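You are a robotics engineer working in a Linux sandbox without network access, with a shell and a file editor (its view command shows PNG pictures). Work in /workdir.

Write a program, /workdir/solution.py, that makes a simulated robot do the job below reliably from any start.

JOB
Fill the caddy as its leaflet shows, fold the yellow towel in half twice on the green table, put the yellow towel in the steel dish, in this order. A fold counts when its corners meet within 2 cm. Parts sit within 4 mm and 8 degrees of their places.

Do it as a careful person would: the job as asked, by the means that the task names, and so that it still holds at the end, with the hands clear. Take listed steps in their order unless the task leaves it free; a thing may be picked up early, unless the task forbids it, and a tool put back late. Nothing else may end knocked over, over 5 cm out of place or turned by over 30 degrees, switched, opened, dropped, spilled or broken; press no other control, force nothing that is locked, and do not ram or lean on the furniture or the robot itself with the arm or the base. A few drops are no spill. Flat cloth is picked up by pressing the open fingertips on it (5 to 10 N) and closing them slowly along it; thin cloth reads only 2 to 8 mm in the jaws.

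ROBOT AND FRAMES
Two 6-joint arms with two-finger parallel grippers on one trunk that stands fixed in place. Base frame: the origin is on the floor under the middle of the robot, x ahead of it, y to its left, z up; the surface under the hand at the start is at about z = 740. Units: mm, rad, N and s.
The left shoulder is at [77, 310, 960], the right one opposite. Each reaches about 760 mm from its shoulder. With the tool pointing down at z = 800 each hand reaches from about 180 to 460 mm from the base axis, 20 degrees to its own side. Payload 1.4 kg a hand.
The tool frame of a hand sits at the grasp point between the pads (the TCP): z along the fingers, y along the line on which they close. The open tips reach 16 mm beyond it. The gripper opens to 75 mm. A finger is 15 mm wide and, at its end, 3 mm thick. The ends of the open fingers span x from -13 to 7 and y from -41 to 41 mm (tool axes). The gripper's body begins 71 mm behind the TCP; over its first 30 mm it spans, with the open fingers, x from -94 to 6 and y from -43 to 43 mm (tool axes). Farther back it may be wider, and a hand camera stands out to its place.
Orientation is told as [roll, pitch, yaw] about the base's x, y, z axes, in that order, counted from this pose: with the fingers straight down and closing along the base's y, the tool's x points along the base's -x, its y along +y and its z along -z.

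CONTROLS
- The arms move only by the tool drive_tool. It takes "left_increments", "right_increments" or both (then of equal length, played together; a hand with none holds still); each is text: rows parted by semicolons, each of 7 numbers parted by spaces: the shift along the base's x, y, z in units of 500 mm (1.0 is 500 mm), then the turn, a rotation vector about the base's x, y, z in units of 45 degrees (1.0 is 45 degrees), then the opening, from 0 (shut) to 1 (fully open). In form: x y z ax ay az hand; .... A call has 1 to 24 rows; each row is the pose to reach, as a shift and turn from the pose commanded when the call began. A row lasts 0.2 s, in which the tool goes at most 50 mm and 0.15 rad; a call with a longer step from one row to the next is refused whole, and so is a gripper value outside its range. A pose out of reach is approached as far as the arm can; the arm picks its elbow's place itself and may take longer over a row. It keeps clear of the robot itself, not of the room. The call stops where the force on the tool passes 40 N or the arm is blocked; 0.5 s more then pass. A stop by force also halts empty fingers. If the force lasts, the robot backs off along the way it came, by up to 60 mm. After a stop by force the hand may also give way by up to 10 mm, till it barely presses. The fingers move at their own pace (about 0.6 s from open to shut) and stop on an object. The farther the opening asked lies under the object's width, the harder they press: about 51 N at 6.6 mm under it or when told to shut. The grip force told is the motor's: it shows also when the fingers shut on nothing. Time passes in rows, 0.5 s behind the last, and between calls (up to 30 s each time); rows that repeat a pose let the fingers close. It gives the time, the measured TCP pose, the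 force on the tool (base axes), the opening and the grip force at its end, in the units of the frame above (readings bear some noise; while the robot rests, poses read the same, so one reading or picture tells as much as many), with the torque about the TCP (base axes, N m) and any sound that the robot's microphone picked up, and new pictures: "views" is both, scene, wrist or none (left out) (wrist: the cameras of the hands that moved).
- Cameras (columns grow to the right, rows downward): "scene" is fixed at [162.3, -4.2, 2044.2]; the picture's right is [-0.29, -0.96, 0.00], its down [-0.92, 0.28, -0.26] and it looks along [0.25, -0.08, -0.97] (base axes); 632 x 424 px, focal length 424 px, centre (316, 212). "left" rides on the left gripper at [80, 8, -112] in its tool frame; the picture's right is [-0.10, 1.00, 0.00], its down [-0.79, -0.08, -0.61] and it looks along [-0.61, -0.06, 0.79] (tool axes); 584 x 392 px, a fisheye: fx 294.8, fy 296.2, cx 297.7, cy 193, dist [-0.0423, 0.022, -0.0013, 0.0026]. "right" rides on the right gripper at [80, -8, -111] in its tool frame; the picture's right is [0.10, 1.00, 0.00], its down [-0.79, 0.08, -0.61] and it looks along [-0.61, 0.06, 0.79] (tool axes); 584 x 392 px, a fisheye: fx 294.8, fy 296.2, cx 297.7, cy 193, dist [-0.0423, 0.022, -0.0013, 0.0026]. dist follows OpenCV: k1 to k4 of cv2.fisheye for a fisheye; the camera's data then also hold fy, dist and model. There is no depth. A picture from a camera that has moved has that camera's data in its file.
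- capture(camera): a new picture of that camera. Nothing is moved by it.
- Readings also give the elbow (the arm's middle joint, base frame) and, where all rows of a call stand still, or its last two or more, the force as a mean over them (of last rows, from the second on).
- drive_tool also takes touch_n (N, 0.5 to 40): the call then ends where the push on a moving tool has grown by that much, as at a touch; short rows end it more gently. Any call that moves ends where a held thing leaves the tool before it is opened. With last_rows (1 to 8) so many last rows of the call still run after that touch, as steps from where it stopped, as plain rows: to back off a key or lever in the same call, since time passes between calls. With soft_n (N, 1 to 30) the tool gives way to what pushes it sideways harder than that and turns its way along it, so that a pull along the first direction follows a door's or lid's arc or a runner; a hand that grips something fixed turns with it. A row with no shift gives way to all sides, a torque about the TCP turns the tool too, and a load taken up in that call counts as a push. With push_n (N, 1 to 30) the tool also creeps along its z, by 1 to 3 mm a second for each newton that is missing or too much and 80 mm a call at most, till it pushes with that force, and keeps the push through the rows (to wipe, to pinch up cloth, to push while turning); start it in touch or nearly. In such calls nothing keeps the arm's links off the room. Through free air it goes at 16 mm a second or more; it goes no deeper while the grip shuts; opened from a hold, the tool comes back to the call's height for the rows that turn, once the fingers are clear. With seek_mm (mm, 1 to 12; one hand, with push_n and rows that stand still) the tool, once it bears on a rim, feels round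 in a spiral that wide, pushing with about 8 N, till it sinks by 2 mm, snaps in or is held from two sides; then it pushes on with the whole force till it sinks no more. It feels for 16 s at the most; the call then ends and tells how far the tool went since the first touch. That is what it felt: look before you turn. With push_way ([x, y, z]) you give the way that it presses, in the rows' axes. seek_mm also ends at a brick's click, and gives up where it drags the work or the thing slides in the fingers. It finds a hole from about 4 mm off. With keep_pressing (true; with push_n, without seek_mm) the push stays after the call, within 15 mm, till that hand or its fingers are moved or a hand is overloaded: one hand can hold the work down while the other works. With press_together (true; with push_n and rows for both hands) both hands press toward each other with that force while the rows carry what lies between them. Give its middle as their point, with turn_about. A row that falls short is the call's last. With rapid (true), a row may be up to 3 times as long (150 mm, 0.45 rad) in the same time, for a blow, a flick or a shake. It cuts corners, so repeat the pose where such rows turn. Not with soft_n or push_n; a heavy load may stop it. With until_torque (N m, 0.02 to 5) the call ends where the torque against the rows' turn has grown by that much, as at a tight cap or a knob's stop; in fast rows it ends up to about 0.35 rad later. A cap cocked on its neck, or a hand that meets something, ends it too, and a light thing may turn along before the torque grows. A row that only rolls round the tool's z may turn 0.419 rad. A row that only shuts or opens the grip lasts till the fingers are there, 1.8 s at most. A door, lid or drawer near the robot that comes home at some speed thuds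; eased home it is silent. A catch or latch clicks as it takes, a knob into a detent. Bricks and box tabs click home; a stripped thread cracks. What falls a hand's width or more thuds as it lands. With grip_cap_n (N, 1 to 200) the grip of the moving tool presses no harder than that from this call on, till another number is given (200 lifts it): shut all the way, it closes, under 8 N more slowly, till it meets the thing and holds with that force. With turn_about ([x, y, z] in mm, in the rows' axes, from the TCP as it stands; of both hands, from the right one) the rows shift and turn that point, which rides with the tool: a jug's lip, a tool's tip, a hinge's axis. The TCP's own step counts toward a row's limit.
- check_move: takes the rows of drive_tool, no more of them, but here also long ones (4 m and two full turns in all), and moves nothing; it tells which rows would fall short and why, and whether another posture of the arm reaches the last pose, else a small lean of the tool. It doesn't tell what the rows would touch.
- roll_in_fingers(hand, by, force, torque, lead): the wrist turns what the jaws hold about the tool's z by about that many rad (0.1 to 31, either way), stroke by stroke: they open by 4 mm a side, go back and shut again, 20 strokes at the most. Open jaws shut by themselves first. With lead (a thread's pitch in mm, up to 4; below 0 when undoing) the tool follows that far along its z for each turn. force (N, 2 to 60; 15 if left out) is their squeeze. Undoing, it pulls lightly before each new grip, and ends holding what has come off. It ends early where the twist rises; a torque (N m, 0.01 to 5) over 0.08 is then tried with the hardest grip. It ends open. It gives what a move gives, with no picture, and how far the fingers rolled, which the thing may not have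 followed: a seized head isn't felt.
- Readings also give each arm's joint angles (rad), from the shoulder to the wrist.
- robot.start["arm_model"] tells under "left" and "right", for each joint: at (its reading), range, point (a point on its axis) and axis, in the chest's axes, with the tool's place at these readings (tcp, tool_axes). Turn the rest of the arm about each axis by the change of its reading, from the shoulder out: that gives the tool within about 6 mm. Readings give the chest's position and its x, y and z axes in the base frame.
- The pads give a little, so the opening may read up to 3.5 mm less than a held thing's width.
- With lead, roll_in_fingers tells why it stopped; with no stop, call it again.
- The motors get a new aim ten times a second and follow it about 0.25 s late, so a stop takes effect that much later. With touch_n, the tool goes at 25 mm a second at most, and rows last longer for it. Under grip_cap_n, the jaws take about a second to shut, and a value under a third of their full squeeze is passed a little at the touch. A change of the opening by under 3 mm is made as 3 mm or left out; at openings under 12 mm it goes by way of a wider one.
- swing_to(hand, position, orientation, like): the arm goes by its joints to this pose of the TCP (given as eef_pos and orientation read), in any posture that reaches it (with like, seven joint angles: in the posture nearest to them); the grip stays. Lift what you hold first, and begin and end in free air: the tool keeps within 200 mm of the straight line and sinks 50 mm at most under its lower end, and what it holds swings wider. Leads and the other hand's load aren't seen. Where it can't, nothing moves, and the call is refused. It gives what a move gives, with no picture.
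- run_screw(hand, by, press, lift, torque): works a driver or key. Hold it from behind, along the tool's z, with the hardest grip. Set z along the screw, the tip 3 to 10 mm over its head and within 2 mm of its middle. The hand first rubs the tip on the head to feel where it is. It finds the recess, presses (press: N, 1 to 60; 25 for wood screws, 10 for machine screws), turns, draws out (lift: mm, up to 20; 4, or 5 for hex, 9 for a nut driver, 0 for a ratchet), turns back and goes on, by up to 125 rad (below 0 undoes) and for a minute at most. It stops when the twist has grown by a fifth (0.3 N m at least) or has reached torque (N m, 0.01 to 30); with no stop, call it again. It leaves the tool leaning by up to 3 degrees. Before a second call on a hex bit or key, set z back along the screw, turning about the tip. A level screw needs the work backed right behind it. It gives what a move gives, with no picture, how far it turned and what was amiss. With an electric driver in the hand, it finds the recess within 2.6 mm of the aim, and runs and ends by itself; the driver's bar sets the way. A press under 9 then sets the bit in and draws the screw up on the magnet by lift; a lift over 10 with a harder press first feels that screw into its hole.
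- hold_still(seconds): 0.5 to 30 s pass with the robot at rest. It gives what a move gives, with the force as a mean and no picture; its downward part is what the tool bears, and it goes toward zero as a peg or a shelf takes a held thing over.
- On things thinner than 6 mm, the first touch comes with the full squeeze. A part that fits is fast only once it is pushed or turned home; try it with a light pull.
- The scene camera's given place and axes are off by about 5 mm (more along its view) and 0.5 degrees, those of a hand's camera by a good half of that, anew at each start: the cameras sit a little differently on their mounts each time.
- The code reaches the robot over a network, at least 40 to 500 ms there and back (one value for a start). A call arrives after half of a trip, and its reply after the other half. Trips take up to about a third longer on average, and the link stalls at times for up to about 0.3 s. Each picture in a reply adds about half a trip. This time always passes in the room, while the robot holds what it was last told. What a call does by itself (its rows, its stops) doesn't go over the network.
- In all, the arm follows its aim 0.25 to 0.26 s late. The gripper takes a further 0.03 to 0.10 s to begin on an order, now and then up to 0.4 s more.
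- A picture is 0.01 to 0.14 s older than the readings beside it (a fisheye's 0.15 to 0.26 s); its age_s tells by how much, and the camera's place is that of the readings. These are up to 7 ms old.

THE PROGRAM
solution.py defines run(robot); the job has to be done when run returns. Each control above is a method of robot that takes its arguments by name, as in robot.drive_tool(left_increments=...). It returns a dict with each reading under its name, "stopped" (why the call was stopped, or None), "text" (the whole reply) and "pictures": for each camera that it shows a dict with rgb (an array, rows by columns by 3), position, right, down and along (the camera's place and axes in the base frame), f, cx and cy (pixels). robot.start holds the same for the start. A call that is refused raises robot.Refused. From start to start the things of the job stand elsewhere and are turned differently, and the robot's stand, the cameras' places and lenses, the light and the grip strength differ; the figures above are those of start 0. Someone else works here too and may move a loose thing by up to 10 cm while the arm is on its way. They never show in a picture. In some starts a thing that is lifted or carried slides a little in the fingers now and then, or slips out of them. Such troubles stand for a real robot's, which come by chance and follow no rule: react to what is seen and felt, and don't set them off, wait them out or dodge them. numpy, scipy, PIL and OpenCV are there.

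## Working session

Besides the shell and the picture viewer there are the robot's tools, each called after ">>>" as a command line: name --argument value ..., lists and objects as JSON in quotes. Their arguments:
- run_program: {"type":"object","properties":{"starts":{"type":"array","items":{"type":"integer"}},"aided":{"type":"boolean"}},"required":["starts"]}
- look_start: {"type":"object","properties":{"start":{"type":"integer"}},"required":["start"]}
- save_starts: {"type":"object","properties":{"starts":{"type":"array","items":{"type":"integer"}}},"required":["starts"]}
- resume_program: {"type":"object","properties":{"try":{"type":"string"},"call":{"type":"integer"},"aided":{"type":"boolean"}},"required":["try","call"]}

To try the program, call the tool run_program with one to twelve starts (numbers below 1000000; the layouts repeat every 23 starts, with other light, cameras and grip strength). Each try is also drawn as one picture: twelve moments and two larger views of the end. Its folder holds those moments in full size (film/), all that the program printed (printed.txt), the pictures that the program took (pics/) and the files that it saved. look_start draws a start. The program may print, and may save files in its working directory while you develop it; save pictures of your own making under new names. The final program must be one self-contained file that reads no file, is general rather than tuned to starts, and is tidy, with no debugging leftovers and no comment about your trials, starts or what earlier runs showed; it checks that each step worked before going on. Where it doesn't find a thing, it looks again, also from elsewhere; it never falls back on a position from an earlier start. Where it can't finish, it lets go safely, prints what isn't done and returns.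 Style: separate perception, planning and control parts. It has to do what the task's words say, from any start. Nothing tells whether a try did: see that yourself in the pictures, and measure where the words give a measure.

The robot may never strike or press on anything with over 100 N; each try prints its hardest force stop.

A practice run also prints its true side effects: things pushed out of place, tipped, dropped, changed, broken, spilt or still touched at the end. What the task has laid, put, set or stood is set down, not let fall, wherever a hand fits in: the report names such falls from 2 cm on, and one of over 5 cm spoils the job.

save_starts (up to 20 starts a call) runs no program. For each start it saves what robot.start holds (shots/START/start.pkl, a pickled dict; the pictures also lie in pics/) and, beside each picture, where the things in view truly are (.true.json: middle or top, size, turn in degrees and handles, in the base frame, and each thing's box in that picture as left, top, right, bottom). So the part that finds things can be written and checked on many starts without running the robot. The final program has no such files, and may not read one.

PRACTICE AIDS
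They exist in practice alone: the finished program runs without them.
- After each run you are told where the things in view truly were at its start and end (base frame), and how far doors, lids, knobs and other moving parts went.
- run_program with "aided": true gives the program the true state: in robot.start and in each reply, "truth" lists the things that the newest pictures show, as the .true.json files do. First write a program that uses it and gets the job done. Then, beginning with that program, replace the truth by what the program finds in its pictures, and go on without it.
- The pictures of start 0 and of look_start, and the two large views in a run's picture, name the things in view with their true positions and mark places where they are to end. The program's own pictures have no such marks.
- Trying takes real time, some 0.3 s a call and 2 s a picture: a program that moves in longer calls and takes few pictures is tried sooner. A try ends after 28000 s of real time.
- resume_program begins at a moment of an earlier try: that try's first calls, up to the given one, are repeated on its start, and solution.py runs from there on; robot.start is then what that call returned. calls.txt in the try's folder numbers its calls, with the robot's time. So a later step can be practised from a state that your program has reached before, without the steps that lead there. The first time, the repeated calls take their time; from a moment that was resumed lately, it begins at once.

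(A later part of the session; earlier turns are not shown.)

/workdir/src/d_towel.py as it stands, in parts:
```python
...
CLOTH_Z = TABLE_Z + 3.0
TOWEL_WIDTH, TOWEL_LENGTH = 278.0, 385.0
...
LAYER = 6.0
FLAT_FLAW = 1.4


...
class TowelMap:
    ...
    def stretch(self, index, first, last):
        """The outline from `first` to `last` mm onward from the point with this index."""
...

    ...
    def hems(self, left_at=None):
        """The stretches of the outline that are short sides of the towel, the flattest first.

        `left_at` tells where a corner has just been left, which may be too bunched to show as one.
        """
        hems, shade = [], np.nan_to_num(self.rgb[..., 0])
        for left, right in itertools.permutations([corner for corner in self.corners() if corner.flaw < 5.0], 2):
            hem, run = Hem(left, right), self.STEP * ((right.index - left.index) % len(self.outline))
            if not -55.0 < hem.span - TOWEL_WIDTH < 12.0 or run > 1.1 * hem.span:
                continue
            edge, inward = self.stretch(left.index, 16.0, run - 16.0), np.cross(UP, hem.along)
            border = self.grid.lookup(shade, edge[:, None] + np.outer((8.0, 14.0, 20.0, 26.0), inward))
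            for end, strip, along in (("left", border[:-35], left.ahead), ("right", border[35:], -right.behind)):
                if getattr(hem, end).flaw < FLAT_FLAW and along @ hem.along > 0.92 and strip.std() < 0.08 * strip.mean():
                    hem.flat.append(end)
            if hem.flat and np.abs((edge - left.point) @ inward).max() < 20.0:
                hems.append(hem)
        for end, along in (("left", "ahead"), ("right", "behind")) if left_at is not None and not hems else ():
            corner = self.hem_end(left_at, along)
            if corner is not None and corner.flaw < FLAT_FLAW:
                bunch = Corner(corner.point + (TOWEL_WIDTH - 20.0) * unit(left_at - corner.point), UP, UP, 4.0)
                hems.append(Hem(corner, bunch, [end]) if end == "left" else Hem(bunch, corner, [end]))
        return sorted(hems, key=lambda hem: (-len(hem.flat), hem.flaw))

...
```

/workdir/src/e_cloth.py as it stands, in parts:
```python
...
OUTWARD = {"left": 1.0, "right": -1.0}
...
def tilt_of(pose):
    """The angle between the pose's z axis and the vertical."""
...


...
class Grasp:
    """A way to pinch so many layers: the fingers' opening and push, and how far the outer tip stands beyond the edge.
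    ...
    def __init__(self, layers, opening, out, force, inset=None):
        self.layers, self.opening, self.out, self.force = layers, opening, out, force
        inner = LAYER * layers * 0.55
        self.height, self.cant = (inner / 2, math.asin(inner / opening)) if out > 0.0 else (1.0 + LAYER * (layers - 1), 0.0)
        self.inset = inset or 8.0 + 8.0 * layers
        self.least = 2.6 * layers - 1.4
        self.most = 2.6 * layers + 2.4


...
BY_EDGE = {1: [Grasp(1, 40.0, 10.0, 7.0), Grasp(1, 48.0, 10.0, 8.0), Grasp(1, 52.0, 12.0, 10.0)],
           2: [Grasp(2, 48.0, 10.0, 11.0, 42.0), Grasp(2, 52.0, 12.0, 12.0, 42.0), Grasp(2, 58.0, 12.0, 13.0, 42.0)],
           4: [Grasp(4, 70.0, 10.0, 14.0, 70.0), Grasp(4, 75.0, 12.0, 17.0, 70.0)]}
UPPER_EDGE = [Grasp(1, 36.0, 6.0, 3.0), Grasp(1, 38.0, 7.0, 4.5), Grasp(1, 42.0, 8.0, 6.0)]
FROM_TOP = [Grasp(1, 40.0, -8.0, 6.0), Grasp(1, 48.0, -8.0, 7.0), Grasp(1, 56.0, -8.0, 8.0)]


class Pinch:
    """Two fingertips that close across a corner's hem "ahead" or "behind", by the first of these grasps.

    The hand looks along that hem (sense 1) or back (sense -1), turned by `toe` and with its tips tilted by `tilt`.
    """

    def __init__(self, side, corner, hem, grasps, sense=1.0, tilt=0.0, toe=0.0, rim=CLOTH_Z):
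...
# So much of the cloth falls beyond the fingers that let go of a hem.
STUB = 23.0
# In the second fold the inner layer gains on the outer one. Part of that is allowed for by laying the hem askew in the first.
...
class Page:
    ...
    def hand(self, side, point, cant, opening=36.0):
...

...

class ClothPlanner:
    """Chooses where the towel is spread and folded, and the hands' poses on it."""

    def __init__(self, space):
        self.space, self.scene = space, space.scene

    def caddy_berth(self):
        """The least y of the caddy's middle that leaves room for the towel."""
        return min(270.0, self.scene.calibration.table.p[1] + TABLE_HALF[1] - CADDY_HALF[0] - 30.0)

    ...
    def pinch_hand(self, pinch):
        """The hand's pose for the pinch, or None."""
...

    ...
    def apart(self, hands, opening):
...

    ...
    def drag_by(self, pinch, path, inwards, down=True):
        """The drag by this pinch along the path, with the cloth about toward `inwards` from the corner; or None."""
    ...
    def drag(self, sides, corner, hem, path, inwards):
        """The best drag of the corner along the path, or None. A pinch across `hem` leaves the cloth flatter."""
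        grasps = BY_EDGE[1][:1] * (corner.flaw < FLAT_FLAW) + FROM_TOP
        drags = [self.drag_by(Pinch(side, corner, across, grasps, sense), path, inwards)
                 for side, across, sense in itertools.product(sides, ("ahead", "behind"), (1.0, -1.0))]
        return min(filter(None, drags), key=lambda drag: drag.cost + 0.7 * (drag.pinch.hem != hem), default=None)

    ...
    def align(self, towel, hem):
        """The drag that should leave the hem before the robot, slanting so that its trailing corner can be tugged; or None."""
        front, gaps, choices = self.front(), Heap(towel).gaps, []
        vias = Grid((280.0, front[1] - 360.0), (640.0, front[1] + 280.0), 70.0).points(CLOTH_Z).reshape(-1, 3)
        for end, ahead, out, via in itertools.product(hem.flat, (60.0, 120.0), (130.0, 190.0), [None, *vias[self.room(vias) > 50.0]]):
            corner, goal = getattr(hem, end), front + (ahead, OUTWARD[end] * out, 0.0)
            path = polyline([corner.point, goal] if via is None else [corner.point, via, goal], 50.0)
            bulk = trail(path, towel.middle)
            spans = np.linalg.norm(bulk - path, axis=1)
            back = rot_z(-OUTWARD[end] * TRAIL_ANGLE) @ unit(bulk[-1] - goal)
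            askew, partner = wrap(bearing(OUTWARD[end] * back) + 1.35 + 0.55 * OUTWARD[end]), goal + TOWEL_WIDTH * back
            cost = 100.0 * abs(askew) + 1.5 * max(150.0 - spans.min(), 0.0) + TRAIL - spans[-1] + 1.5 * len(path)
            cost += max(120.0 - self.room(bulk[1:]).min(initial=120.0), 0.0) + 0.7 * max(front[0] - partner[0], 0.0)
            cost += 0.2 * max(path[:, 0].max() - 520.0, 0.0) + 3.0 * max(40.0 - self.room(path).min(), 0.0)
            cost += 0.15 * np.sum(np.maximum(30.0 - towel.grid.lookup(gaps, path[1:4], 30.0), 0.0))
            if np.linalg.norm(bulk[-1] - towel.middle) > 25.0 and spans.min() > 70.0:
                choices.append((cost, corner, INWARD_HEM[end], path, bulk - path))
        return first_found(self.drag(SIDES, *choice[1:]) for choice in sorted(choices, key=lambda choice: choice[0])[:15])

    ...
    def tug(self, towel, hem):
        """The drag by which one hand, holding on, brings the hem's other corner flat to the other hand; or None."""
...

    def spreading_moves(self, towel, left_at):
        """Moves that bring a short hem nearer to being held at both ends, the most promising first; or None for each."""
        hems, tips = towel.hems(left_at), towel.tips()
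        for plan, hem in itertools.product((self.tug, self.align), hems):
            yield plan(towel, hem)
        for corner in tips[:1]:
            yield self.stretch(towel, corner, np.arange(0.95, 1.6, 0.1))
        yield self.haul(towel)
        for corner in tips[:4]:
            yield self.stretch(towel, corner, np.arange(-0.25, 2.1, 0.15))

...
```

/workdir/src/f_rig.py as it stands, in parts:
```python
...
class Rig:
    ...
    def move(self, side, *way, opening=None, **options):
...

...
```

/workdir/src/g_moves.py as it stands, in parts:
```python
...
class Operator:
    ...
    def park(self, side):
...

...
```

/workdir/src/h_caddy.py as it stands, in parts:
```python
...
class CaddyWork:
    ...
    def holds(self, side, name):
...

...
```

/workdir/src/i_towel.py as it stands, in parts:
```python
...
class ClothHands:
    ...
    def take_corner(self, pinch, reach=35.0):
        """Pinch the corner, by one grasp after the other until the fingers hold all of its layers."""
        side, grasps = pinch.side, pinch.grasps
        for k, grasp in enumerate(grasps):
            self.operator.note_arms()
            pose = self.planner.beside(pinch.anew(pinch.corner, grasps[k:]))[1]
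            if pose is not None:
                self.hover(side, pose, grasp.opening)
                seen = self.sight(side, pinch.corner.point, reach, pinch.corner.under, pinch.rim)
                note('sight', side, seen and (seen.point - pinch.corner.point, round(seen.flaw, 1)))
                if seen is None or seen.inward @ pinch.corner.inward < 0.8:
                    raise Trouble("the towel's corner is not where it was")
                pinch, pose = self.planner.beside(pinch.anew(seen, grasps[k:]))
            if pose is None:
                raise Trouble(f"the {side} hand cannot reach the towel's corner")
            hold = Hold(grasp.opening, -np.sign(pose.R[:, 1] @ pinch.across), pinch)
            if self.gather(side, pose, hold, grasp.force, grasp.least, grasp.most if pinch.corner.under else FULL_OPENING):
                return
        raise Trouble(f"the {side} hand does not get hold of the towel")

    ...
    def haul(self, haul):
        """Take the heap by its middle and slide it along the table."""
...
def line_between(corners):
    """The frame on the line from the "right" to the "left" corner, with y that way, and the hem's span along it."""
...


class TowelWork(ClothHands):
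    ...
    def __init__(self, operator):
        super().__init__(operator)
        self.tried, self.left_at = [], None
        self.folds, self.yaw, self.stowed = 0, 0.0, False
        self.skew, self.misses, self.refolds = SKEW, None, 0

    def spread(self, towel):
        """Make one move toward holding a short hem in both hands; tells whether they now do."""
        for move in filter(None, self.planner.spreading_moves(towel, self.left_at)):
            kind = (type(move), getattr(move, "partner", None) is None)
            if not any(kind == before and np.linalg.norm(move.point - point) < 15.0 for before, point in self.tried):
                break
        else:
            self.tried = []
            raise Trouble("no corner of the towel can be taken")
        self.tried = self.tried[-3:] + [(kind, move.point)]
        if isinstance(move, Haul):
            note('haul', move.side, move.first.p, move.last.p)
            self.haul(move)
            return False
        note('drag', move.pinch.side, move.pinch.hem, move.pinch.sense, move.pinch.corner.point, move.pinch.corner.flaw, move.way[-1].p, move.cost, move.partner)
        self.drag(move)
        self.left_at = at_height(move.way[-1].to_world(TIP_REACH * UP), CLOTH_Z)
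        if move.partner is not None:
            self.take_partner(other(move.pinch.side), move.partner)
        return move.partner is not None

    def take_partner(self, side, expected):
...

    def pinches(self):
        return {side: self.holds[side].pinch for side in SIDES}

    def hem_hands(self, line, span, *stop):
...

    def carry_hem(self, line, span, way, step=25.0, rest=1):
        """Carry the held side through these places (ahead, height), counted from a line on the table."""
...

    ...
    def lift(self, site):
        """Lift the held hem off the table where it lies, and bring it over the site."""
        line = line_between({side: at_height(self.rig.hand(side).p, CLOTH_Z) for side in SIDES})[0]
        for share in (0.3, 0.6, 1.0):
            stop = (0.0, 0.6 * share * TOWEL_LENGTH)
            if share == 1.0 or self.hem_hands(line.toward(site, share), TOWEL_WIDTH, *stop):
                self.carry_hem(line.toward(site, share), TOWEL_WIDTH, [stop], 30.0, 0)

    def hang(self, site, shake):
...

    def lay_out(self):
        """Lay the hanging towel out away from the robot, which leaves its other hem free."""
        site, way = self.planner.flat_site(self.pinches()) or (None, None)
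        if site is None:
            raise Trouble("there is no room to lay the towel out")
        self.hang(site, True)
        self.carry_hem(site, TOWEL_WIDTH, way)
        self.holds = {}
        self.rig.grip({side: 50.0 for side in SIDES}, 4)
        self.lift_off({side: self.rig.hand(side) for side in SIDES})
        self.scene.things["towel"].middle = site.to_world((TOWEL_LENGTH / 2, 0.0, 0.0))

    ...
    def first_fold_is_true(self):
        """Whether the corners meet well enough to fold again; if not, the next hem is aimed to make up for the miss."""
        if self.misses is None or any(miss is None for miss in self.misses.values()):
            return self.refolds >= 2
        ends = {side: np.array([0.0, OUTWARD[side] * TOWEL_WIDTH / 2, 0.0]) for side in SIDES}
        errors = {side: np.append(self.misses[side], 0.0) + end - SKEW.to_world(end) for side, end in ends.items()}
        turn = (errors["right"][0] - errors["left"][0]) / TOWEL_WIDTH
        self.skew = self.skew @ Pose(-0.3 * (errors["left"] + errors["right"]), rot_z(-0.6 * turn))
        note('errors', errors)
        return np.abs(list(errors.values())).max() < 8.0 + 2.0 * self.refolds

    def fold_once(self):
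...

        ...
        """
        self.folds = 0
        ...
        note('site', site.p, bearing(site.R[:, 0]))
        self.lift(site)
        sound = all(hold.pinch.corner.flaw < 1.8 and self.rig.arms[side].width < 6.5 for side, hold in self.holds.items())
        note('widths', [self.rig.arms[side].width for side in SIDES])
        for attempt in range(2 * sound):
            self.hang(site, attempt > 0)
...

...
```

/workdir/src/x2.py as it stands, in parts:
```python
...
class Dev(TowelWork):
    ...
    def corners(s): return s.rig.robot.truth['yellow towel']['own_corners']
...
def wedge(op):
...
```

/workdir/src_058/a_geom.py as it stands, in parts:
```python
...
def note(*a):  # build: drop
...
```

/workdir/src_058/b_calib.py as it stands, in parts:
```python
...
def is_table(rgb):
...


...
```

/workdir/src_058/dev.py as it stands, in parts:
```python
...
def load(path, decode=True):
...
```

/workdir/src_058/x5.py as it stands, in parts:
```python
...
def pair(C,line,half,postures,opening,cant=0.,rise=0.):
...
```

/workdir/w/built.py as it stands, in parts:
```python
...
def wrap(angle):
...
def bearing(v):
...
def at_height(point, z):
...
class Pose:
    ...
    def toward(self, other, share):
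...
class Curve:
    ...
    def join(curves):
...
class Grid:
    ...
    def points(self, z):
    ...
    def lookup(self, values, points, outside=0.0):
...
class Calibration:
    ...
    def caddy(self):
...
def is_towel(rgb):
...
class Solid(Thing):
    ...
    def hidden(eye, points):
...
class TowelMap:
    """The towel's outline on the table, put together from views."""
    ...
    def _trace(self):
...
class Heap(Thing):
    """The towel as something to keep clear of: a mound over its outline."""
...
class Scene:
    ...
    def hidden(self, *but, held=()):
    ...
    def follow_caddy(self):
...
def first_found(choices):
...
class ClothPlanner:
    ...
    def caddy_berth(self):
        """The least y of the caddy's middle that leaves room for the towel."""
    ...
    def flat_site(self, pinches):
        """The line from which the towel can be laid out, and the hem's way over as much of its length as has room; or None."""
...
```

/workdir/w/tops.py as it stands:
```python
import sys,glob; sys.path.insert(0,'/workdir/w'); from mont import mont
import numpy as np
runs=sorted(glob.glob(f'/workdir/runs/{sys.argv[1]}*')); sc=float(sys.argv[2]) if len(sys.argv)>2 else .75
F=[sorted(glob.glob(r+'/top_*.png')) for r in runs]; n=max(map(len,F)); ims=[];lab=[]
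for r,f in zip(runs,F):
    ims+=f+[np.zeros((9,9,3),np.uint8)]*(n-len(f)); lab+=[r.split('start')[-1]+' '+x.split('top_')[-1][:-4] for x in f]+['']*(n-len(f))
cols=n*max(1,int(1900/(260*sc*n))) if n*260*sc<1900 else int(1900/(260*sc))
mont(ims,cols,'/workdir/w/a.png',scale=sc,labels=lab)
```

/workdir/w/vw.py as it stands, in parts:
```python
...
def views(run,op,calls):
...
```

```bash
cd /workdir; cat src/header.txt; python - <<'E'
import sys; sys.path.insert(0,'w'); from sub import sub
sub('e_cloth.py',
'STUB = 23.0','STUB = 17.0',
'''        self.least = 2.6 * layers - 1.4
        self.most = 2.6 * layers + 2.4
''','''        self.least = 2.6 * layers - 1.4
''',
'UPPER_EDGE = [Grasp(1, 36.0, 6.0, 3.0), Grasp(1, 38.0, 7.0, 4.5), Grasp(1, 42.0, 8.0, 6.0)]',
'UPPER_EDGE = [Grasp(1, 36.0, 6.0, 3.0), Grasp(1, 34.0, 3.0, 1.5), Grasp(1, 38.0, 7.0, 4.5)]',
'''Grasp(1, 56.0, -8.0, 8.0)]

''','''Grasp(1, 56.0, -8.0, 8.0)]
# A single layer that is held by its faces reads no more than this.
SINGLE_LAYER = 3.3


def grasps_for(corner):
    return BY_EDGE[1][:1] * (corner.flaw < FLAT_FLAW) + FROM_TOP

''',
'''        grasps = BY_EDGE[1][:1] * (corner.flaw < FLAT_FLAW) + FROM_TOP
        drags = [self.drag_by(Pinch(side, corner, across, grasps, sense), path, inwards)''',
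'''        drags = [self.drag_by(Pinch(side, corner, across, grasps_for(corner), sense), path, inwards)''',
'''class ClothPlanner:
''','''class Stance:
    """How a hand that has taken a corner roughly is to stand while the towel hangs, in the terms of a hem's pinch."""

    def __init__(self, inset, toe):
        self.inset, self.toe, self.tilt, self.opening = inset, toe, 0.0, 0.0


class Pair:
    """Two corners that the hands take at once to lay the towel out: the pinch and the stance of each hand."""

    def __init__(self, pinches, stances):
        self.pinches, self.stances = pinches, stances
        self.point = np.mean([pinch.point for pinch in pinches.values()], axis=0)


class ClothPlanner:
''',
'''            if np.linalg.norm(bulk[-1] - towel.middle) > 25.0 and spans.min() > 70.0:
''','''            over_cloth = towel.grid.lookup(gaps, path - (bulk - towel.middle), 30.0).min() < -45.0
            if np.linalg.norm(bulk[-1] - towel.middle) > 25.0 and spans.min() > 70.0 and not over_cloth:
''',
'''    def spreading_moves(self, towel, left_at):
        """Moves that bring a short hem nearer to being held at both ends, the most promising first; or None for each."""
        hems, tips = towel.hems(left_at), towel.tips()
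        for plan, hem in itertools.product((self.tug, self.align), hems):
            yield plan(towel, hem)
        for corner in tips[:1]:
            yield self.stretch(towel, corner, np.arange(0.95, 1.6, 0.1))
        yield self.haul(towel)
''','''    def pair(self, corners, most_askew):
        """The best way for the hands to take these two corners at once; or None."""
        right, left = sorted(corners, key=lambda corner: corner.point[1])
        ends, line = {"left": left, "right": right}, left.point - right.point
        if np.linalg.norm(line) < 130.0 or abs(bearing(line) - math.pi / 2) > most_askew:
            return None
        inset, options = max(20.0, (TOWEL_WIDTH - np.linalg.norm(line)) / 2), {side: [] for side in SIDES}
        for side, hem, sense in itertools.product(SIDES, ("ahead", "behind"), (1.0, -1.0)):
            pinch = Pinch(side, ends[side], hem, grasps_for(ends[side]), sense)
            pose, turn = self.pinch_hand(pinch), OUTWARD[side] * wrap(pinch.yaw - bearing(line) + math.pi / 2)
            if pose is not None:
                kept = np.clip(turn, -0.8, 0.6)
                stance = Stance(inset, OUTWARD[side] * (math.pi / 2 + kept))
                options[side].append((tilt_of(pose) + 0.4 * abs(turn - kept), pose, pinch, stance))
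        for both in sorted(itertools.product(*options.values()), key=lambda both: both[0][0] + both[1][0]):
            poses, pinches, stances = (dict(zip(SIDES, part)) for part in list(zip(*both))[1:])
            if self.apart(poses, 56.0):
                return Pair(pinches, stances)
        return None

    def spreading_moves(self, towel, left_at, afresh):
        """Moves that bring a short hem nearer to being held at both ends, the most promising first; or None for each.

        With `afresh`, laying the towel out anew goes before dragging it about.
        """
        hems, tips = towel.hems(left_at), towel.tips()
        ends = [(hem.left, hem.right) for hem in hems if max(hem.left.flaw, hem.right.flaw) < BUNCHED_FLAW]
        pairs = (self.pair(corners, 1.4) for corners in ends + list(itertools.combinations(tips[:4], 2)))
        yield from (self.tug(towel, hem) for hem in hems)
        yield from pairs if afresh else (self.pair(corners, 0.9) for corners in ends)
        yield from (self.align(towel, hem) for hem in hems)
        yield from (self.stretch(towel, corner, np.arange(0.95, 1.6, 0.1)) for corner in tips[:1])
        yield from pairs if towel.area > 0.55 * TOWEL_WIDTH * TOWEL_LENGTH else ()
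        yield self.haul(towel)
        yield from pairs
''')
sub('d_towel.py','FLAT_FLAW = 1.4\n','FLAT_FLAW, BUNCHED_FLAW = 1.4, 4.0\n','UP, UP, 4.0)','UP, UP, BUNCHED_FLAW)')
sub('i_towel.py',
'grasp.least, grasp.most if pinch.corner.under else FULL_OPENING','grasp.least, SINGLE_LAYER if pinch.corner.under else FULL_OPENING',
'< 8.0 + 2.0 * self.refolds','< 12.0 + 2.0 * self.refolds',
'''        self.tried, self.left_at = [], None
''','''        self.tried, self.left_at, self.drags = [], None, 0
''',
'self.planner.spreading_moves(towel, self.left_at)','self.planner.spreading_moves(towel, self.left_at, self.drags >= 4)',
'''            self.haul(move)
            return False
''','''            self.haul(move)
            return False
        if isinstance(move, Pair):
            note('pair', [(pinch.corner.point, round(pinch.corner.flaw, 1), round(pinch.yaw, 1)) for pinch in move.pinches.values()])
            self.take_pair(move)
            self.lay_out()
            return False
        self.drags += 1
''',
'''    def pinches(self):
''','''    def take_pair(self, pair):
        self.operator.park("left")
        for side in SIDES[::-1]:
            self.take_corner(pair.pinches[side])
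            self.holds[side].pinch = pair.stances[side]

    def pinches(self):
''',
'''        line = line_between({side: at_height(self.rig.hand(side).p, CLOTH_Z) for side in SIDES})[0]
        for share in (0.3, 0.6, 1.0):
            stop = (0.0, 0.6 * share * TOWEL_LENGTH)
            if share == 1.0 or self.hem_hands(line.toward(site, share), TOWEL_WIDTH, *stop):
''','''        line = line_between({side: at_height(self.rig.hand(side).p, CLOTH_Z) for side in SIDES})[0]
        self.drags, self.left_at = 0, None
        for share in (0.3, 0.6, 1.0) if self.rig.hand("right").p[2] < TABLE_Z + 150.0 else ():
            stop = (0.0, 0.6 * share * TOWEL_LENGTH)
            if share == 1.0 or self.hem_hands(line.toward(site, share), TOWEL_WIDTH, *stop):
''',
'''        self.hang(site, True)
        self.carry_hem(site, TOWEL_WIDTH, way)
''','''        self.lift(site)
        self.hang(site, True)
        self.carry_hem(site, TOWEL_WIDTH, way)
''')
E
grep -n "def lift" -A12 src/i_towel.py | sed -n 12,30p; ls runs/061_start54/ | head -80; ls runs/022_start51 | head -50
```

```text
"""Fills the shaving caddy as its leaflet shows, folds the yellow towel twice and lays it in the steel dish.

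The file has four parts: geometry, perception (calibration, things, towel, scene), planning (free space,
transfers, cloth) and control (arms, caddy, towel, job). Lengths are in mm, angles in rad and forces in N.
"""
172-        self.log('opened', self.film)
173-        self.lift_off({side: pose.shifted(shifts[side]) for side, pose in poses.items()})
--
299:    def lift(self, site):
300-        """Lift the held hem off the table where it lies, and bring it over the site."""
301-        line = line_between({side: at_height(self.rig.hand(side).p, CLOTH_Z) for side in SIDES})[0]
302-        self.drags, self.left_at = 0, None
303-        for share in (0.3, 0.6, 1.0) if self.rig.hand("right").p[2] < TABLE_Z + 150.0 else ():
304-            stop = (0.0, 0.6 * share * TOWEL_LENGTH)
305-            if share == 1.0 or self.hem_hands(line.toward(site, share), TOWEL_WIDTH, *stop):
306-                self.carry_hem(line.toward(site, share), TOWEL_WIDTH, [stop], 30.0, 0)
307-
308-    def hang(self, site, shake):
309-        self.carry_hem(site, TOWEL_WIDTH, [HANG], 35.0, 6)
310-        if shake:
311-            beats = [site.R @ beat for beat in [(30.0, 0.0, 0.0), (-20.0, 0.0, -55.0)] * 4 + [(0.0, 0.0, 0.0)] * 6]
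calls.txt
dbg.txt
film
film.png
log.pkl
map_339.pkl
map_394.pkl
map_461.pkl
map_480.pkl
map_503.pkl
map_528.pkl
map_559.pkl
map_578.pkl
map_608.pkl
map_627.pkl
map_652.pkl
map_680.pkl
map_703.pkl
map_731.pkl
map_759.pkl
map_787.pkl
map_806.pkl
map_829.pkl
pics
printed.txt
solution.py
state_r333.pkl
state_r387.pkl
state_r450.pkl
state_r471.pkl
state_r496.pkl
state_r519.pkl
state_r544.pkl
state_r569.pkl
state_r594.pkl
state_r618.pkl
state_r643.pkl
state_r668.pkl
state_r696.pkl
state_r719.pkl
state_r747.pkl
state_r775.pkl
state_r797.pkl
state_r823.pkl
top_339_rect.png
top_394_rect.png
top_461_hems.png
top_480_hems.png
top_503_hems.png
top_528_hems.png
top_559_hems.png
top_578_hems.png
top_608_hems.png
top_627_hems.png
top_652_hems.png
top_680_hems.png
top_703_hems.png
top_731_hems.png
top_759_hems.png
top_787_hems.png
top_806_hems.png
top_829_hems.png
calls.txt
dbg.txt
film
film.png
log.pkl
map_235.pkl
map_242.pkl
map_248.pkl
map_257.pkl
map_279.pkl
map_317.pkl
map_341.pkl
map_353.pkl
map_372.pkl
pics
printed.txt
solution.py
state_caddy.pkl
top_235_hems.png
top_242_hems.png
top_248_hems.png
top_257_hems.png
top_279_hems.png
top_317_hems.png
top_341_hems.png
top_353_hems.png
top_372_hems.png
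```

```bash
cd /workdir; cat > w/sp.py <<'E'
"""offline spreading plans on saved maps: sp.py RUNGLOB [afresh]"""
import sys,os,glob,time; sys.path.insert(0,'/workdir/w'); sys.path.insert(0,'/workdir/src'); os.makedirs('/tmp/rp',exist_ok=True); os.chdir('/tmp/rp')
from x2 import *
def loadmap(p):
    g,rgb,q,bare,c=pickle.load(open(p,'rb')); M=TowelMap.__new__(TowelMap); M.grid,M.z,M.rgb,M.quality,M.bare=g,CLOTH_Z,rgb,q,bare; M.points=g.points(CLOTH_Z); M.eyes=[]; M._trace(); return M,c
def loadop(run,n=None):
    fs=sorted(glob.glob(f'{run}/state_r*.pkl')); fs=[f for f in fs if n is None or int(f[-7:-4])<=n]
    if fs: return pickle.load(open(fs[-1],'rb'))[0]
    op=pickle.load(open(f'{run}/state_caddy.pkl','rb'))[0]; wedge(op); C=ClothPlanner(op.space); y=C.caddy_berth(); cal=op.calibration
    if y>cal.caddy.p[1]: cal.state[cal.CADDY][1]=y; op.scene.follow_caddy()
    return op
I=lambda p:np.round(p[:2]).astype(int).tolist()
def tell(m,C):
    if m is None: return 'NONE'
    if isinstance(m,Haul): return f'haul {m.side}'
    if isinstance(m,Pair):
        s=C.flat_site(m.stances); return 'pair '+' '.join(f'{I(p.corner.point)} y{p.yaw:.1f}' for p in m.pinches.values())+f' site {s and (I(s[0].p),s[1][-1][0])}'
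    return f"{'tug' if m.partner is not None else 'drag'} {m.pinch.side} {I(m.pinch.corner.point)}->{I(m.way[-1].p)} n{len(m.way)}"
if __name__=='__main__':
  for run in sorted(glob.glob('/workdir/runs/'+sys.argv[1])):
    for p in sorted(glob.glob(run+'/top_*_hems.png'))[:int(sys.argv[2])]:
        n=int(p.split('top_')[1][:3]); M,c=loadmap(f'{run}/map_{n:03d}.pkl'); op=loadop(run,n); C=ClothPlanner(op.space); op.scene.things['towel']=Heap(M); op.space.arms={}; t=time.time()
        print(run[-7:],n,'area %.2f'%(M.area/278/385),'hems',[(I(h.left.point),I(h.right.point),''.join(f[0] for f in h.flat)) for h in M.hems()],tell(first_found(C.spreading_moves(M,None,False)),C),'%.0fs'%(time.time()-t),flush=True)
E
(python w/sp.py '061*' 20 > /tmp/o1.txt 2>&1 &  python w/sp.py '022*' 3 > /tmp/o2.txt 2>&1; wait); cat /tmp/o1.txt /tmp/o2.txt; python w/tops.py 061 0.8
```

```text
start54 461 area 0.62 hems [([648, -333], [728, -64], 'lr')] pair [417, -36] y-0.0 [648, -333] y-0.4 site ([290, -110], 350.0) 6s
start54 480 area 0.64 hems [([514, -292], [605, -28], 'lr'), ([605, -28], [389, 37], 'l')] pair [605, -28] y-0.3 [514, -292] y-0.5 site ([290, -130], 310.0) 5s
start54 503 area 0.35 hems [] drag right [278, -70]->[320, -275] n4 0s
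start54 528 area 0.36 hems [] drag right [524, 92]->[396, 219] n4 0s
start54 559 area 0.36 hems [] haul right 0s
start54 578 area 0.41 hems [] pair [304, 102] y0.1 [563, -129] y0.3 site ([290, -110], 350.0) 3s
start54 608 area 0.35 hems [] haul right 0s
start54 627 area 0.37 hems [] drag right [520, -111]->[571, 65] n4 0s
start54 652 area 0.47 hems [] drag left [617, 69]->[543, 264] n4 1s
start54 680 area 0.36 hems [] drag left [580, 143]->[439, 298] n4 0s
start54 703 area 0.47 hems [] drag right [465, -35]->[631, -115] n4 0s
start54 731 area 0.58 hems [] drag right [478, -161]->[634, -289] n4 0s
start54 759 area 0.57 hems [] drag right [408, -45]->[304, -228] n4 0s
start54 787 area 0.57 hems [] pair [404, -8] y0.5 [626, -309] y-0.2 site ([310, -130], 310.0) 5s
start54 806 area 0.50 hems [] drag right [493, -238]->[666, -142] n4 0s
start54 829 area 0.50 hems [] pair [589, -89] y-0.5 [249, -208] y-1.3 site ([290, -90], 310.0) 6s
start46 186 area 0.33 hems [] drag right [493, -355]->[688, -376] n4 0s
start46 210 area 0.63 hems [([448, -395], [721, -380], 'lr')] drag right [448, -395]->[508, 58] n12 1s
start46 231 area 0.54 hems [] drag right [302, -220]->[436, -357] n4 0s
start47 176 area 0.31 hems [] haul right 0s
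start47 201 area 0.64 hems [] haul right 0s
start47 216 area 0.54 hems [] drag right [499, 25]->[399, 204] n4 0s
start48 227 area 0.39 hems [] haul right 0s
start48 252 area 0.69 hems [([461, -258], [730, -297], 'l')] drag right [461, -258]->[470, 110] n10 1s
start48 274 area 0.55 hems [([322, 86], [380, -170], 'lr')] tug right [380, -170]->[396, -161] n1 0s
start49 198 area 0.35 hems [] drag right [346, -474]->[548, -505] n4 0s
start49 222 area 0.55 hems [([309, -506], [578, -508], 'lr')] drag right [309, -506]->[406, 3] n12 1s
start49 245 area 0.57 hems [] pair [315, -1] y0.4 [488, -283] y1.3 site ([290, -190], 310.0) 0s
start50 183 area 0.37 hems [] drag right [448, -329]->[643, -368] n4 0s
start50 208 area 0.61 hems [([405, -375], [666, -410], 'lr'), ([666, -410], [620, -149], 'l')] drag right [405, -375]->[469, 52] n11 1s
start50 231 area 0.57 hems [([318, 52], [272, -219], 'lr'), ([272, -219], [493, -252], 'l')] tug left [318, 52]->[333, 32] n1 0s
start51 235 area 0.33 hems [] drag right [430, -370]->[627, -403] n4 0s
start51 242 area 0.33 hems [] drag right [430, -370]->[628, -404] n4 0s
start51 248 area 0.33 hems [] drag right [429, -370]->[627, -404] n4 0s
start52 184 area 0.28 hems [] drag right [433, -240]->[633, -260] n4 0s
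start52 208 area 0.63 hems [([401, -292], [674, -289], 'lr')] drag right [401, -292]->[415, 55] n10 1s
start52 230 area 0.57 hems [] drag left [619, 21]->[543, 236] n5 0s
start53 177 area 0.37 hems [] drag right [488, -362]->[690, -370] n4 0s
start53 199 area 0.62 hems [([420, -337], [641, -483], 'r')] drag right [641, -483]->[434, -236] n10 1s
start53 221 area 0.43 hems [] drag right [311, -227]->[264, -429] n4 0s
start54 186 area 0.36 hems [] drag right [411, -238]->[609, -282] n4 0s
start54 207 area 0.62 hems [([366, -261], [617, -328], 'lr')] drag right [366, -261]->[414, 55] n9 1s
start54 228 area 0.55 hems [([326, 75], [333, -169], 'r')] tug right [333, -169]->[493, -261] n5 0s
start55 207 area 0.35 hems [] drag right [485, -358]->[681, -320] n4 0s
start55 232 area 0.68 hems [([419, -389], [687, -369], 'lr')] drag right [419, -389]->[414, 55] n11 1s
start55 254 area 0.61 hems [([319, 61], [272, -208], 'r')] tug right [272, -208]->[353, -299] n3 0s
start56 186 area 0.32 hems [] drag right [477, -296]->[675, -283] n4 0s
start56 210 area 0.59 hems [([405, -342], [675, -328], 'lr')] drag right [405, -342]->[415, 55] n10 1s
start56 230 area 0.56 hems [] drag right [283, -210]->[430, -333] n4 0s
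start57 199 area 0.36 hems [] drag right [444, -250]->[661, -288] n5 0s
start57 223 area 0.55 hems [([415, -274], [685, -286], 'lr')] drag right [415, -274]->[465, 60] n9 1s
start57 245 area 0.54 hems [] drag right [341, -165]->[496, -280] n4 0s
```

View /workdir/w/a.png

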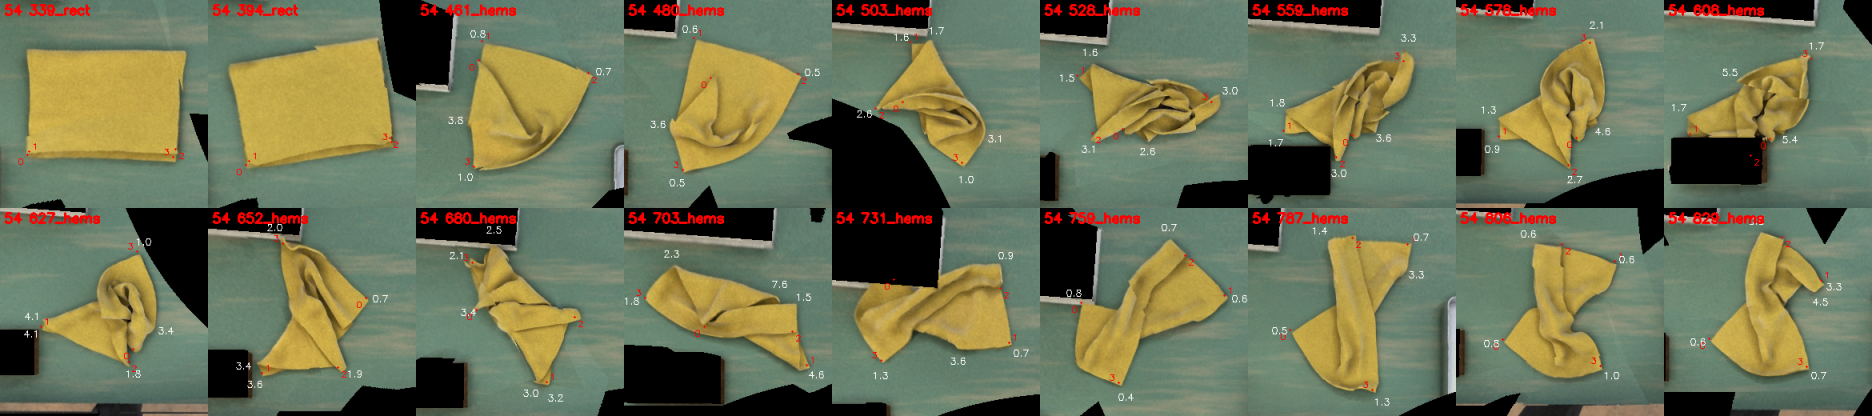

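```bash
cd /workdir; tail -32 runs/022_start51/dbg.txt | cut -c1-200; python w/tops.py 022_start51 0.8
```

```text
245 TROUBLE the towel's corner is not where it was
248 hems [[462, -148], [347, -257], [440, -371], [538, -183]] []
248 drag right behind -1.0 [ 577.1 -194.5  743. ] 3.57 [519.5  36.2 762.9] 0.45
251 sight right None
251 TROUBLE the towel's corner is not where it was
257 hems [[462, -148], [347, -257], [440, -371], [538, -183]] []
257 drag right behind 1.0 [ 540.7 -196.8  743. ] 1.77 [471.6  -1.8 762.3] 0.05
260 sight right (array([-14.4,  10.3,   0.3]), 3.575949983389609)
266 pinch right 40.0 6.0 tilt 0.0 width 4.0
279 hems [[460, -132], [344, -266], [599, -272], [455, 61]] []
279 drag right behind -1.0 [ 595.1 -274.9  743. ] 1.0 [552.3 -21.3 762.9] 0.85
282 sight right (array([-0.3, -1.1,  0.4]), 0.7646029351222675)
288 pinch right 40.0 6.0 tilt 11.4 width 0.0
297 sight right (array([  8.3, -21.8,   0.5]), 0.5048473754818794)
303 pinch right 50.0 6.0 tilt 11.4 width 5.1
311 renew right [ 2.5  0.9  0.7  0.1 -0.2  0.3]
312 renewed right [-0.3  0.7 -1.2  0.   0.2  0.1] None
317 hems [[464, -123], [527, -270], [624, -28], [436, 70]] []
317 drag right behind -1.0 [ 518.6 -274.9  743. ] 0.55 [ 636.5 -417.6  762.6] 0.55
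320 sight right (array([-0.8,  0.6,  0.2]), 0.40341094752833795)
326 pinch right 40.0 6.0 tilt 0.0 width 3.7
341 hems [[521, -211], [642, -459], [793, -234], [459, -25]] [(array([ 629. , -465.9]), array([ 786.8, -238.1]), 1.4, ['left', 'right']), (array([ 429.4, -274.4]), array([ 629. , -465.9]), 3.9, ['righ
341 drag right ahead 1.0 [ 629.  -465.9  743. ] 0.8 [370.3  60.7 762. ] 112.49
344 sight right (array([-0.1, -2. ,  0. ]), 0.933281124806923)
344 TROUBLE the right hand cannot reach the towel's corner
353 hems [[521, -211], [642, -459], [793, -234], [459, -25]] [(array([ 630.3, -468.1]), array([ 786.4, -239. ]), 1.3, ['left', 'right'])]
353 haul right [ 579. -247.  767.] [360.3 -82.2 767. ]
360 pinch right 60.0 8.0 tilt 14.25 width 4.2
372 hems [[348, -114], [456, -266], [587, -70], [409, 82]] [(array([ 227.3, -143.7]), array([ 445.5, -272.5]), np.float64(2.2), ['left', 'right']), (array([ 445.5, -272.5]), array([590. , -72.5]), np.
372 drag right behind -1.0 [ 445.5 -272.5  743. ] 0.61 [ 369.8 -213.8  762. ] 177.64
375 sight right (array([-0.1,  1.5,  0.2]), 0.3897162556724437)
380 pinch right 40.0 6.0 tilt 0.0 width 3.6
```

View /workdir/w/a.png

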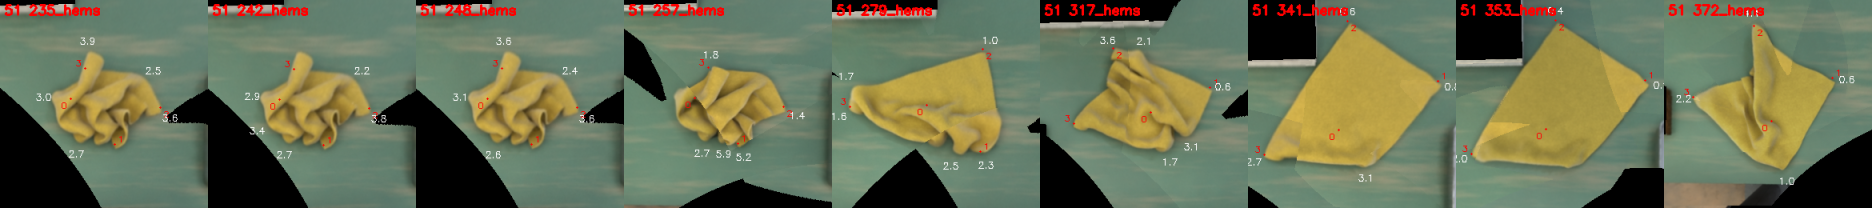

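```bash
cd /workdir; grep -n "sight\|drag" runs/022_start51/dbg.txt | head -8 | cut -c1-160; cat > /tmp/t.py <<'E'
import sys,os; sys.path.insert(0,'/workdir/w'); os.chdir('/tmp/rp')
from sp import *; from vw import views
op=loadop('/workdir/runs/022_start51'); ims=[]
for n,v,c in views('022_start51',op,(238,239,245,251)):
    pt=np.array([430.,-370,743]) if n<250 else np.array([577.,-194,743]); P=TowelMap(pt,130.,1.); P.add(v,op.scene.hidden('towel'))
    print(n,c is not None and c.round(),[(I(k.point),round(k.flaw,1)) for k in P.corners()])
    ims.append(np.hstack([cv2.resize(v.rgb.astype(np.uint8),(388,260)),np.nan_to_num(P.rgb).clip(0,255).astype(np.uint8)[::-1,::-1][:260,:260]]))
cv2.imwrite('/workdir/w/a.png',np.hstack(ims)[...,::-1])
E
python /tmp/t.py
```

```text
3:24 sight bowl 0.83 [326.9 259.  740.7] [326.6 259.1 740. ] True
17:42 sight soap 0.47 [631.6  47.2 742.1] [631.9  43.1 740. ] None
20:53 sight soap 0.77 [632.3  42.6 740.4] [631.7  41.8 740. ] None
33:71 sight lid 0.94 [542.  -49.2 740.2] [542.4 -50.1 740. ] True
42:88 sight wax 0.79 [486.7 244.1 739.8] [488.7 244.9 740. ] True
56:105 sight oil 0.85 [ 577.2 -130.8  739.9] [ 578.3 -129.3  740. ] None
70:122 sight talc 0.81 [492.6 131.8 740.3] [492.8 132.5 740. ] True
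84:138 sight flask 0.78 [604.1 204.4 740.3] [605. 205. 740.] None
238 [[ 462. -148.  743.]
 [ 347. -257.  752.]
 [ 440. -371.  743.]
 [ 538. -183.  743.]] [([415, -336], 2.2), ([394, -285], 3.2), ([415, -347], 3.5), ([428, -371], 3.6), ([332, -261], 6.9)]
245 [[ 462. -148.  743.]
 [ 347. -257.  752.]
 [ 440. -371.  743.]
 [ 538. -183.  743.]] [([426, -378], 1.7), ([416, -337], 1.8), ([333, -259], 3.0), ([367, -242], 4.7), ([423, -324], 5.2), ([404, -307], 6.0), ([514, -242], 37.0)]
251 [[ 462. -148.  743.]
 [ 347. -257.  752.]
 [ 440. -371.  743.]
 [ 538. -183.  743.]] [([474, -101], 5.6), ([449, -94], 7.5), ([449, -133], 28.0)]/tmp/t.py:7: RuntimeWarning: invalid value encountered in cast
  ims.append(np.hstack([cv2.resize(v.rgb.astype(np.uint8),(388,260)),np.nan_to_num(P.rgb).clip(0,255).astype(np.uint8)[::-1,::-1][:260,:260]]))
```

View /workdir/w/a.png

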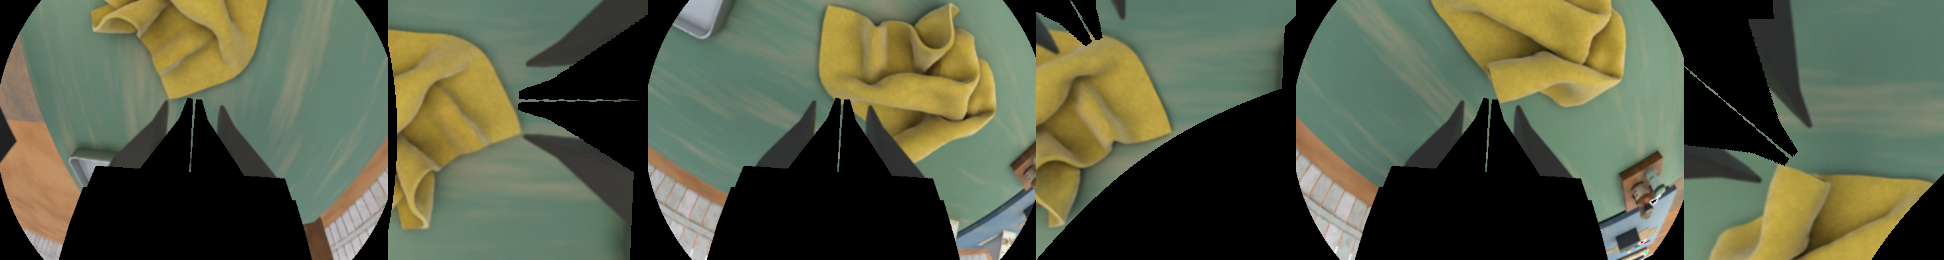

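```bash
cd /workdir; grep -n "def is_towel" -B12 -A10 src/b_calib.py; grep -n "def colours" -A22 src/b_calib.py; cat > /tmp/t.py <<'E'
import sys,os; sys.path.insert(0,'/workdir/w'); os.chdir('/tmp/rp')
from sp import *; from vw import views
op=loadop('/workdir/runs/022_start51'); ims=[]
for n,v,c in views('022_start51',op,(245,)):
    pt=np.array([430.,-370,743]); P=TowelMap(pt,130.,1.); P.add(v,op.scene.hidden('towel'))
    im=np.nan_to_num(P.rgb).clip(0,255).astype(np.uint8); ims+=[im,im*P.mask[...,None],im*is_towel(P.rgb)[...,None]]
    print(P.rgb[P.mask].mean(0), P.rgb[is_table(P.rgb)].mean(0)); print(P.rgb[112:128,160].round())
cv2.imwrite('/workdir/w/a.png',cv2.resize(np.hstack([i[::-1,::-1] for i in ims])[...,::-1],None,fx=2,fy=2))
E
python /tmp/t.py 2>&1 | grep -v Warn
```

```text
191:    def colours(self, points):
192-        return sample(self.rgb, self.camera.project(points))
193-
194-
195-def measure_mount(views, nominal):
196-    """The camera's true place on the hand, from the fingers' outlines in its pictures."""
197-    spread = np.array([3.0, 3.0, 3.0, 0.004, 0.004, 0.004])
198-    state = np.zeros(6)
199-    for reach in (14.0, 8.0, 4.0, 2.5, 2.0):
200-        found = []
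201-        for view in views:
202-            outline = finger_outline(view.width)
203-            pixels, normals = outline.in_picture(view.camera.at(nominal.nudged(state)))
204-            edges, sound = falling_edges(-view.whole[..., 1], pixels, normals, reach, 15.0, inside_over=-75.0)
205-            found.append((outline.points[sound], edges[sound], normals[sound]))
206-        points, edges, normals = (np.vstack(part) for part in zip(*found))
207-
208-        def residuals(twist):
209-            return np.sum((views[0].camera.at(nominal.nudged(twist)).project(points) - edges) * normals, axis=1)
210-
211-        state = robust_fit(residuals, state, np.diag(spread ** -2), spread / 100, max(0.3, reach / 4), 2.0)[0]
212-    return nominal.nudged(state)
213-
[nan nan nan] [ 98.9 123.2 105.1]
[[108. 121.  97.]
 [106. 118.  95.]
 [100. 112.  90.]
 [ 96. 105.  85.]
 [ 94. 101.  78.]
 [103. 104.  75.]
 [127. 120.  77.]
 [149. 135.  76.]
 [157. 139.  70.]
 [158. 139.  66.]
 [157. 138.  63.]
 [157. 137.  63.]
 [157. 138.  62.]
 [159. 139.  62.]
 [161. 141.  63.]
 [164. 143.  64.]]
```

View /workdir/w/a.png

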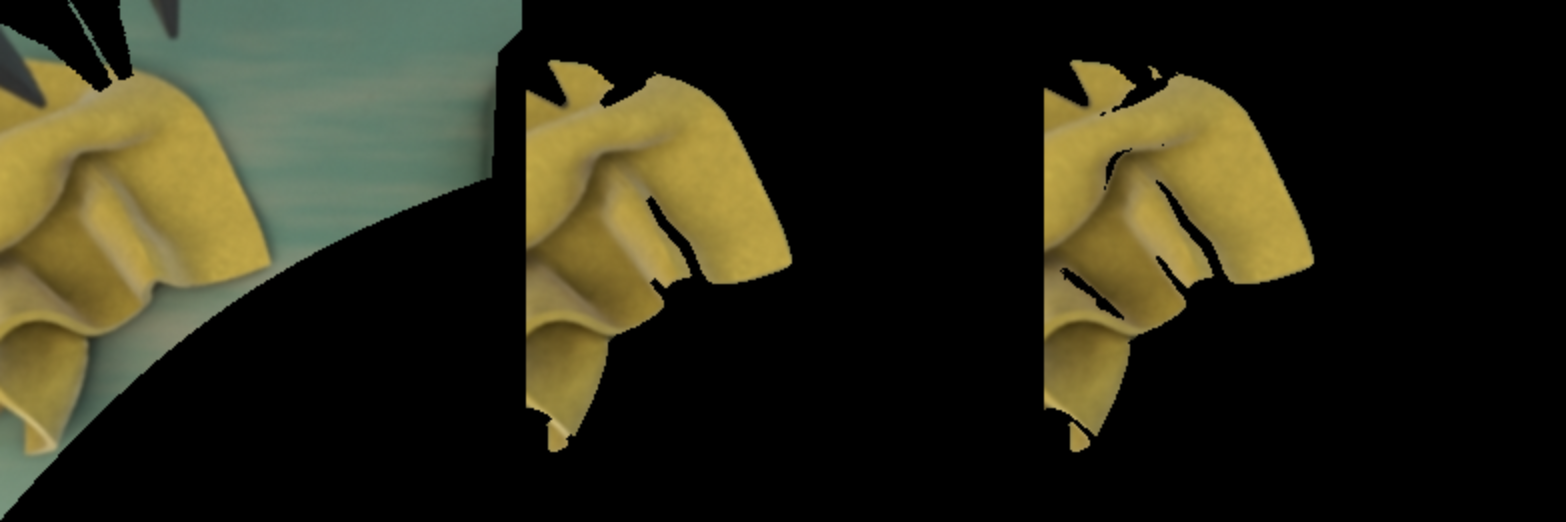

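```bash
cd /workdir; grep -n "def is_towel" -B12 -A8 src/*.py | cut -d- -f3- ; cat > /tmp/t.py <<'E'
import sys,os; sys.path.insert(0,'/workdir/w'); os.chdir('/tmp/rp')
from sp import *
for run in sorted(glob.glob('/workdir/runs/022*')):
    T=[];S=[]
    for p in sorted(glob.glob(run+'/map_*.pkl'))[:3]:
        M,c=loadmap(p); ok=np.isfinite(M.rgb[...,0]); d=ndimage.distance_transform_edt(~M.mask)*2
        ring=ok&(d>8)&(d<50)&(M.rgb[...,1]>M.rgb[...,0]*.9)&(M.rgb[...,1]>50); inner=ndimage.binary_erosion(ndimage.binary_closing(M.mask,iterations=5),iterations=2)&~is_towel(M.rgb)&ok
        T.append(M.rgb[ring]); S.append(M.rgb[inner])
    T=np.vstack(T); S=np.vstack(S); f=lambda a,q:np.quantile(a,q).round(2).tolist() if len(a) else None
    print(run[-2:],'table r/g',f(T[:,0]/T[:,1],[.5,.99,.999]),'r/b',f(T[:,0]/T[:,2],[.5,.99,.999]),'| sheen',len(S),'r/g',f(S[:,0]/S[:,1],[.05,.5]),'r/b',f(S[:,0]/S[:,2],[.05,.25,.5]))
E
python /tmp/t.py 2>&1 | grep -v Warn
```

```text
def tones(rgb):
    logs = np.log(rgb + 10.0)
    return np.stack([logs[..., 0] - logs[..., 1], logs[..., 2] - logs[..., 1], logs[..., 1]], axis=-1)


def likeness(rgb, colour):
    """How well pixels suit a colour (an index, or an array of them): from 0 to 1."""
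    return (1.0 + np.sum(((tones(rgb) - COLOUR_MEANS[colour]) / COLOUR_SPREADS[colour]) ** 2, axis=-1) / 8.0) ** -3


src/c_things.py:41:def is_towel(rgb):
    r, g, b = rgb[..., 0], rgb[..., 1], rgb[..., 2]
    return (g > 1.6 * b) & (g > 0.74 * r) & (g < 1.04 * r) & (r > 25)


def line_of_sight(eye, points):
    """Unit rays from the eye to the points, and their lengths."""
    rays = np.asarray(points, float) - eye
    lengths = np.linalg.norm(rays, axis=-1)
  print(run[-2:],'table r/g',f(T[:,0]/T[:,1],[.5,.99,.999]),'r/b',f(T[:,0]/T[:,2],[.5,.99,.999]),'| sheen',len(S),'r/g',f(S[:,0]/S[:,1],[.05,.5]),'r/b',f(S[:,0]/S[:,2],[.05,.25,.5]))
46 table r/g [0.79, 0.99, 1.01] r/b [0.93, 1.12, 1.31] | sheen 618 r/g [1.09, 1.14] r/b [1.56, 1.7, 1.76]
47 table r/g [0.79, 0.97, 1.03] r/b [0.92, 1.15, 1.33] | sheen 828 r/g [1.11, 1.14] r/b [1.63, 1.7, 1.76]
48 table r/g [0.8, 0.97, 0.98] r/b [0.94, 1.15, 1.21] | sheen 366 r/g [1.1, 1.13] r/b [1.61, 1.69, 1.74]
49 table r/g [0.81, 1.0, 1.03] r/b [0.95, 1.15, 1.28] | sheen 476 r/g [1.09, 1.13] r/b [1.55, 1.68, 1.75]
50 table r/g [0.8, 0.97, 0.99] r/b [0.95, 1.17, 1.24] | sheen 545 r/g [1.11, 1.13] r/b [1.62, 1.71, 1.76]
51 table r/g [0.8, 0.99, 1.1] r/b [0.96, 1.28, 1.59] | sheen 402 r/g [1.04, 1.14] r/b [1.51, 1.73, 1.79]
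52 table r/g [0.8, 0.97, 1.1] r/b [0.94, 1.17, 1.64] | sheen 515 r/g [1.1, 1.13] r/b [1.55, 1.68, 1.75]
53 table r/g [0.8, 0.96, 1.02] r/b [0.94, 1.17, 1.36] | sheen 1037 r/g [1.1, 1.12] r/b [1.57, 1.67, 1.73]
54 table r/g [0.81, 0.97, 0.99] r/b [0.97, 1.18, 1.24] | sheen 758 r/g [1.1, 1.14] r/b [1.58, 1.69, 1.75]
55 table r/g [0.8, 0.98, 1.03] r/b [0.95, 1.2, 1.29] | sheen 668 r/g [0.96, 1.14] r/b [1.57, 1.72, 1.78]
56 table r/g [0.8, 0.98, 1.02] r/b [0.95, 1.16, 1.37] | sheen 574 r/g [1.12, 1.14] r/b [1.62, 1.71, 1.77]
57 table r/g [0.8, 0.94, 0.97] r/b [0.94, 1.14, 1.21] | sheen 702 r/g [1.12, 1.15] r/b [1.61, 1.72, 1.78]
```

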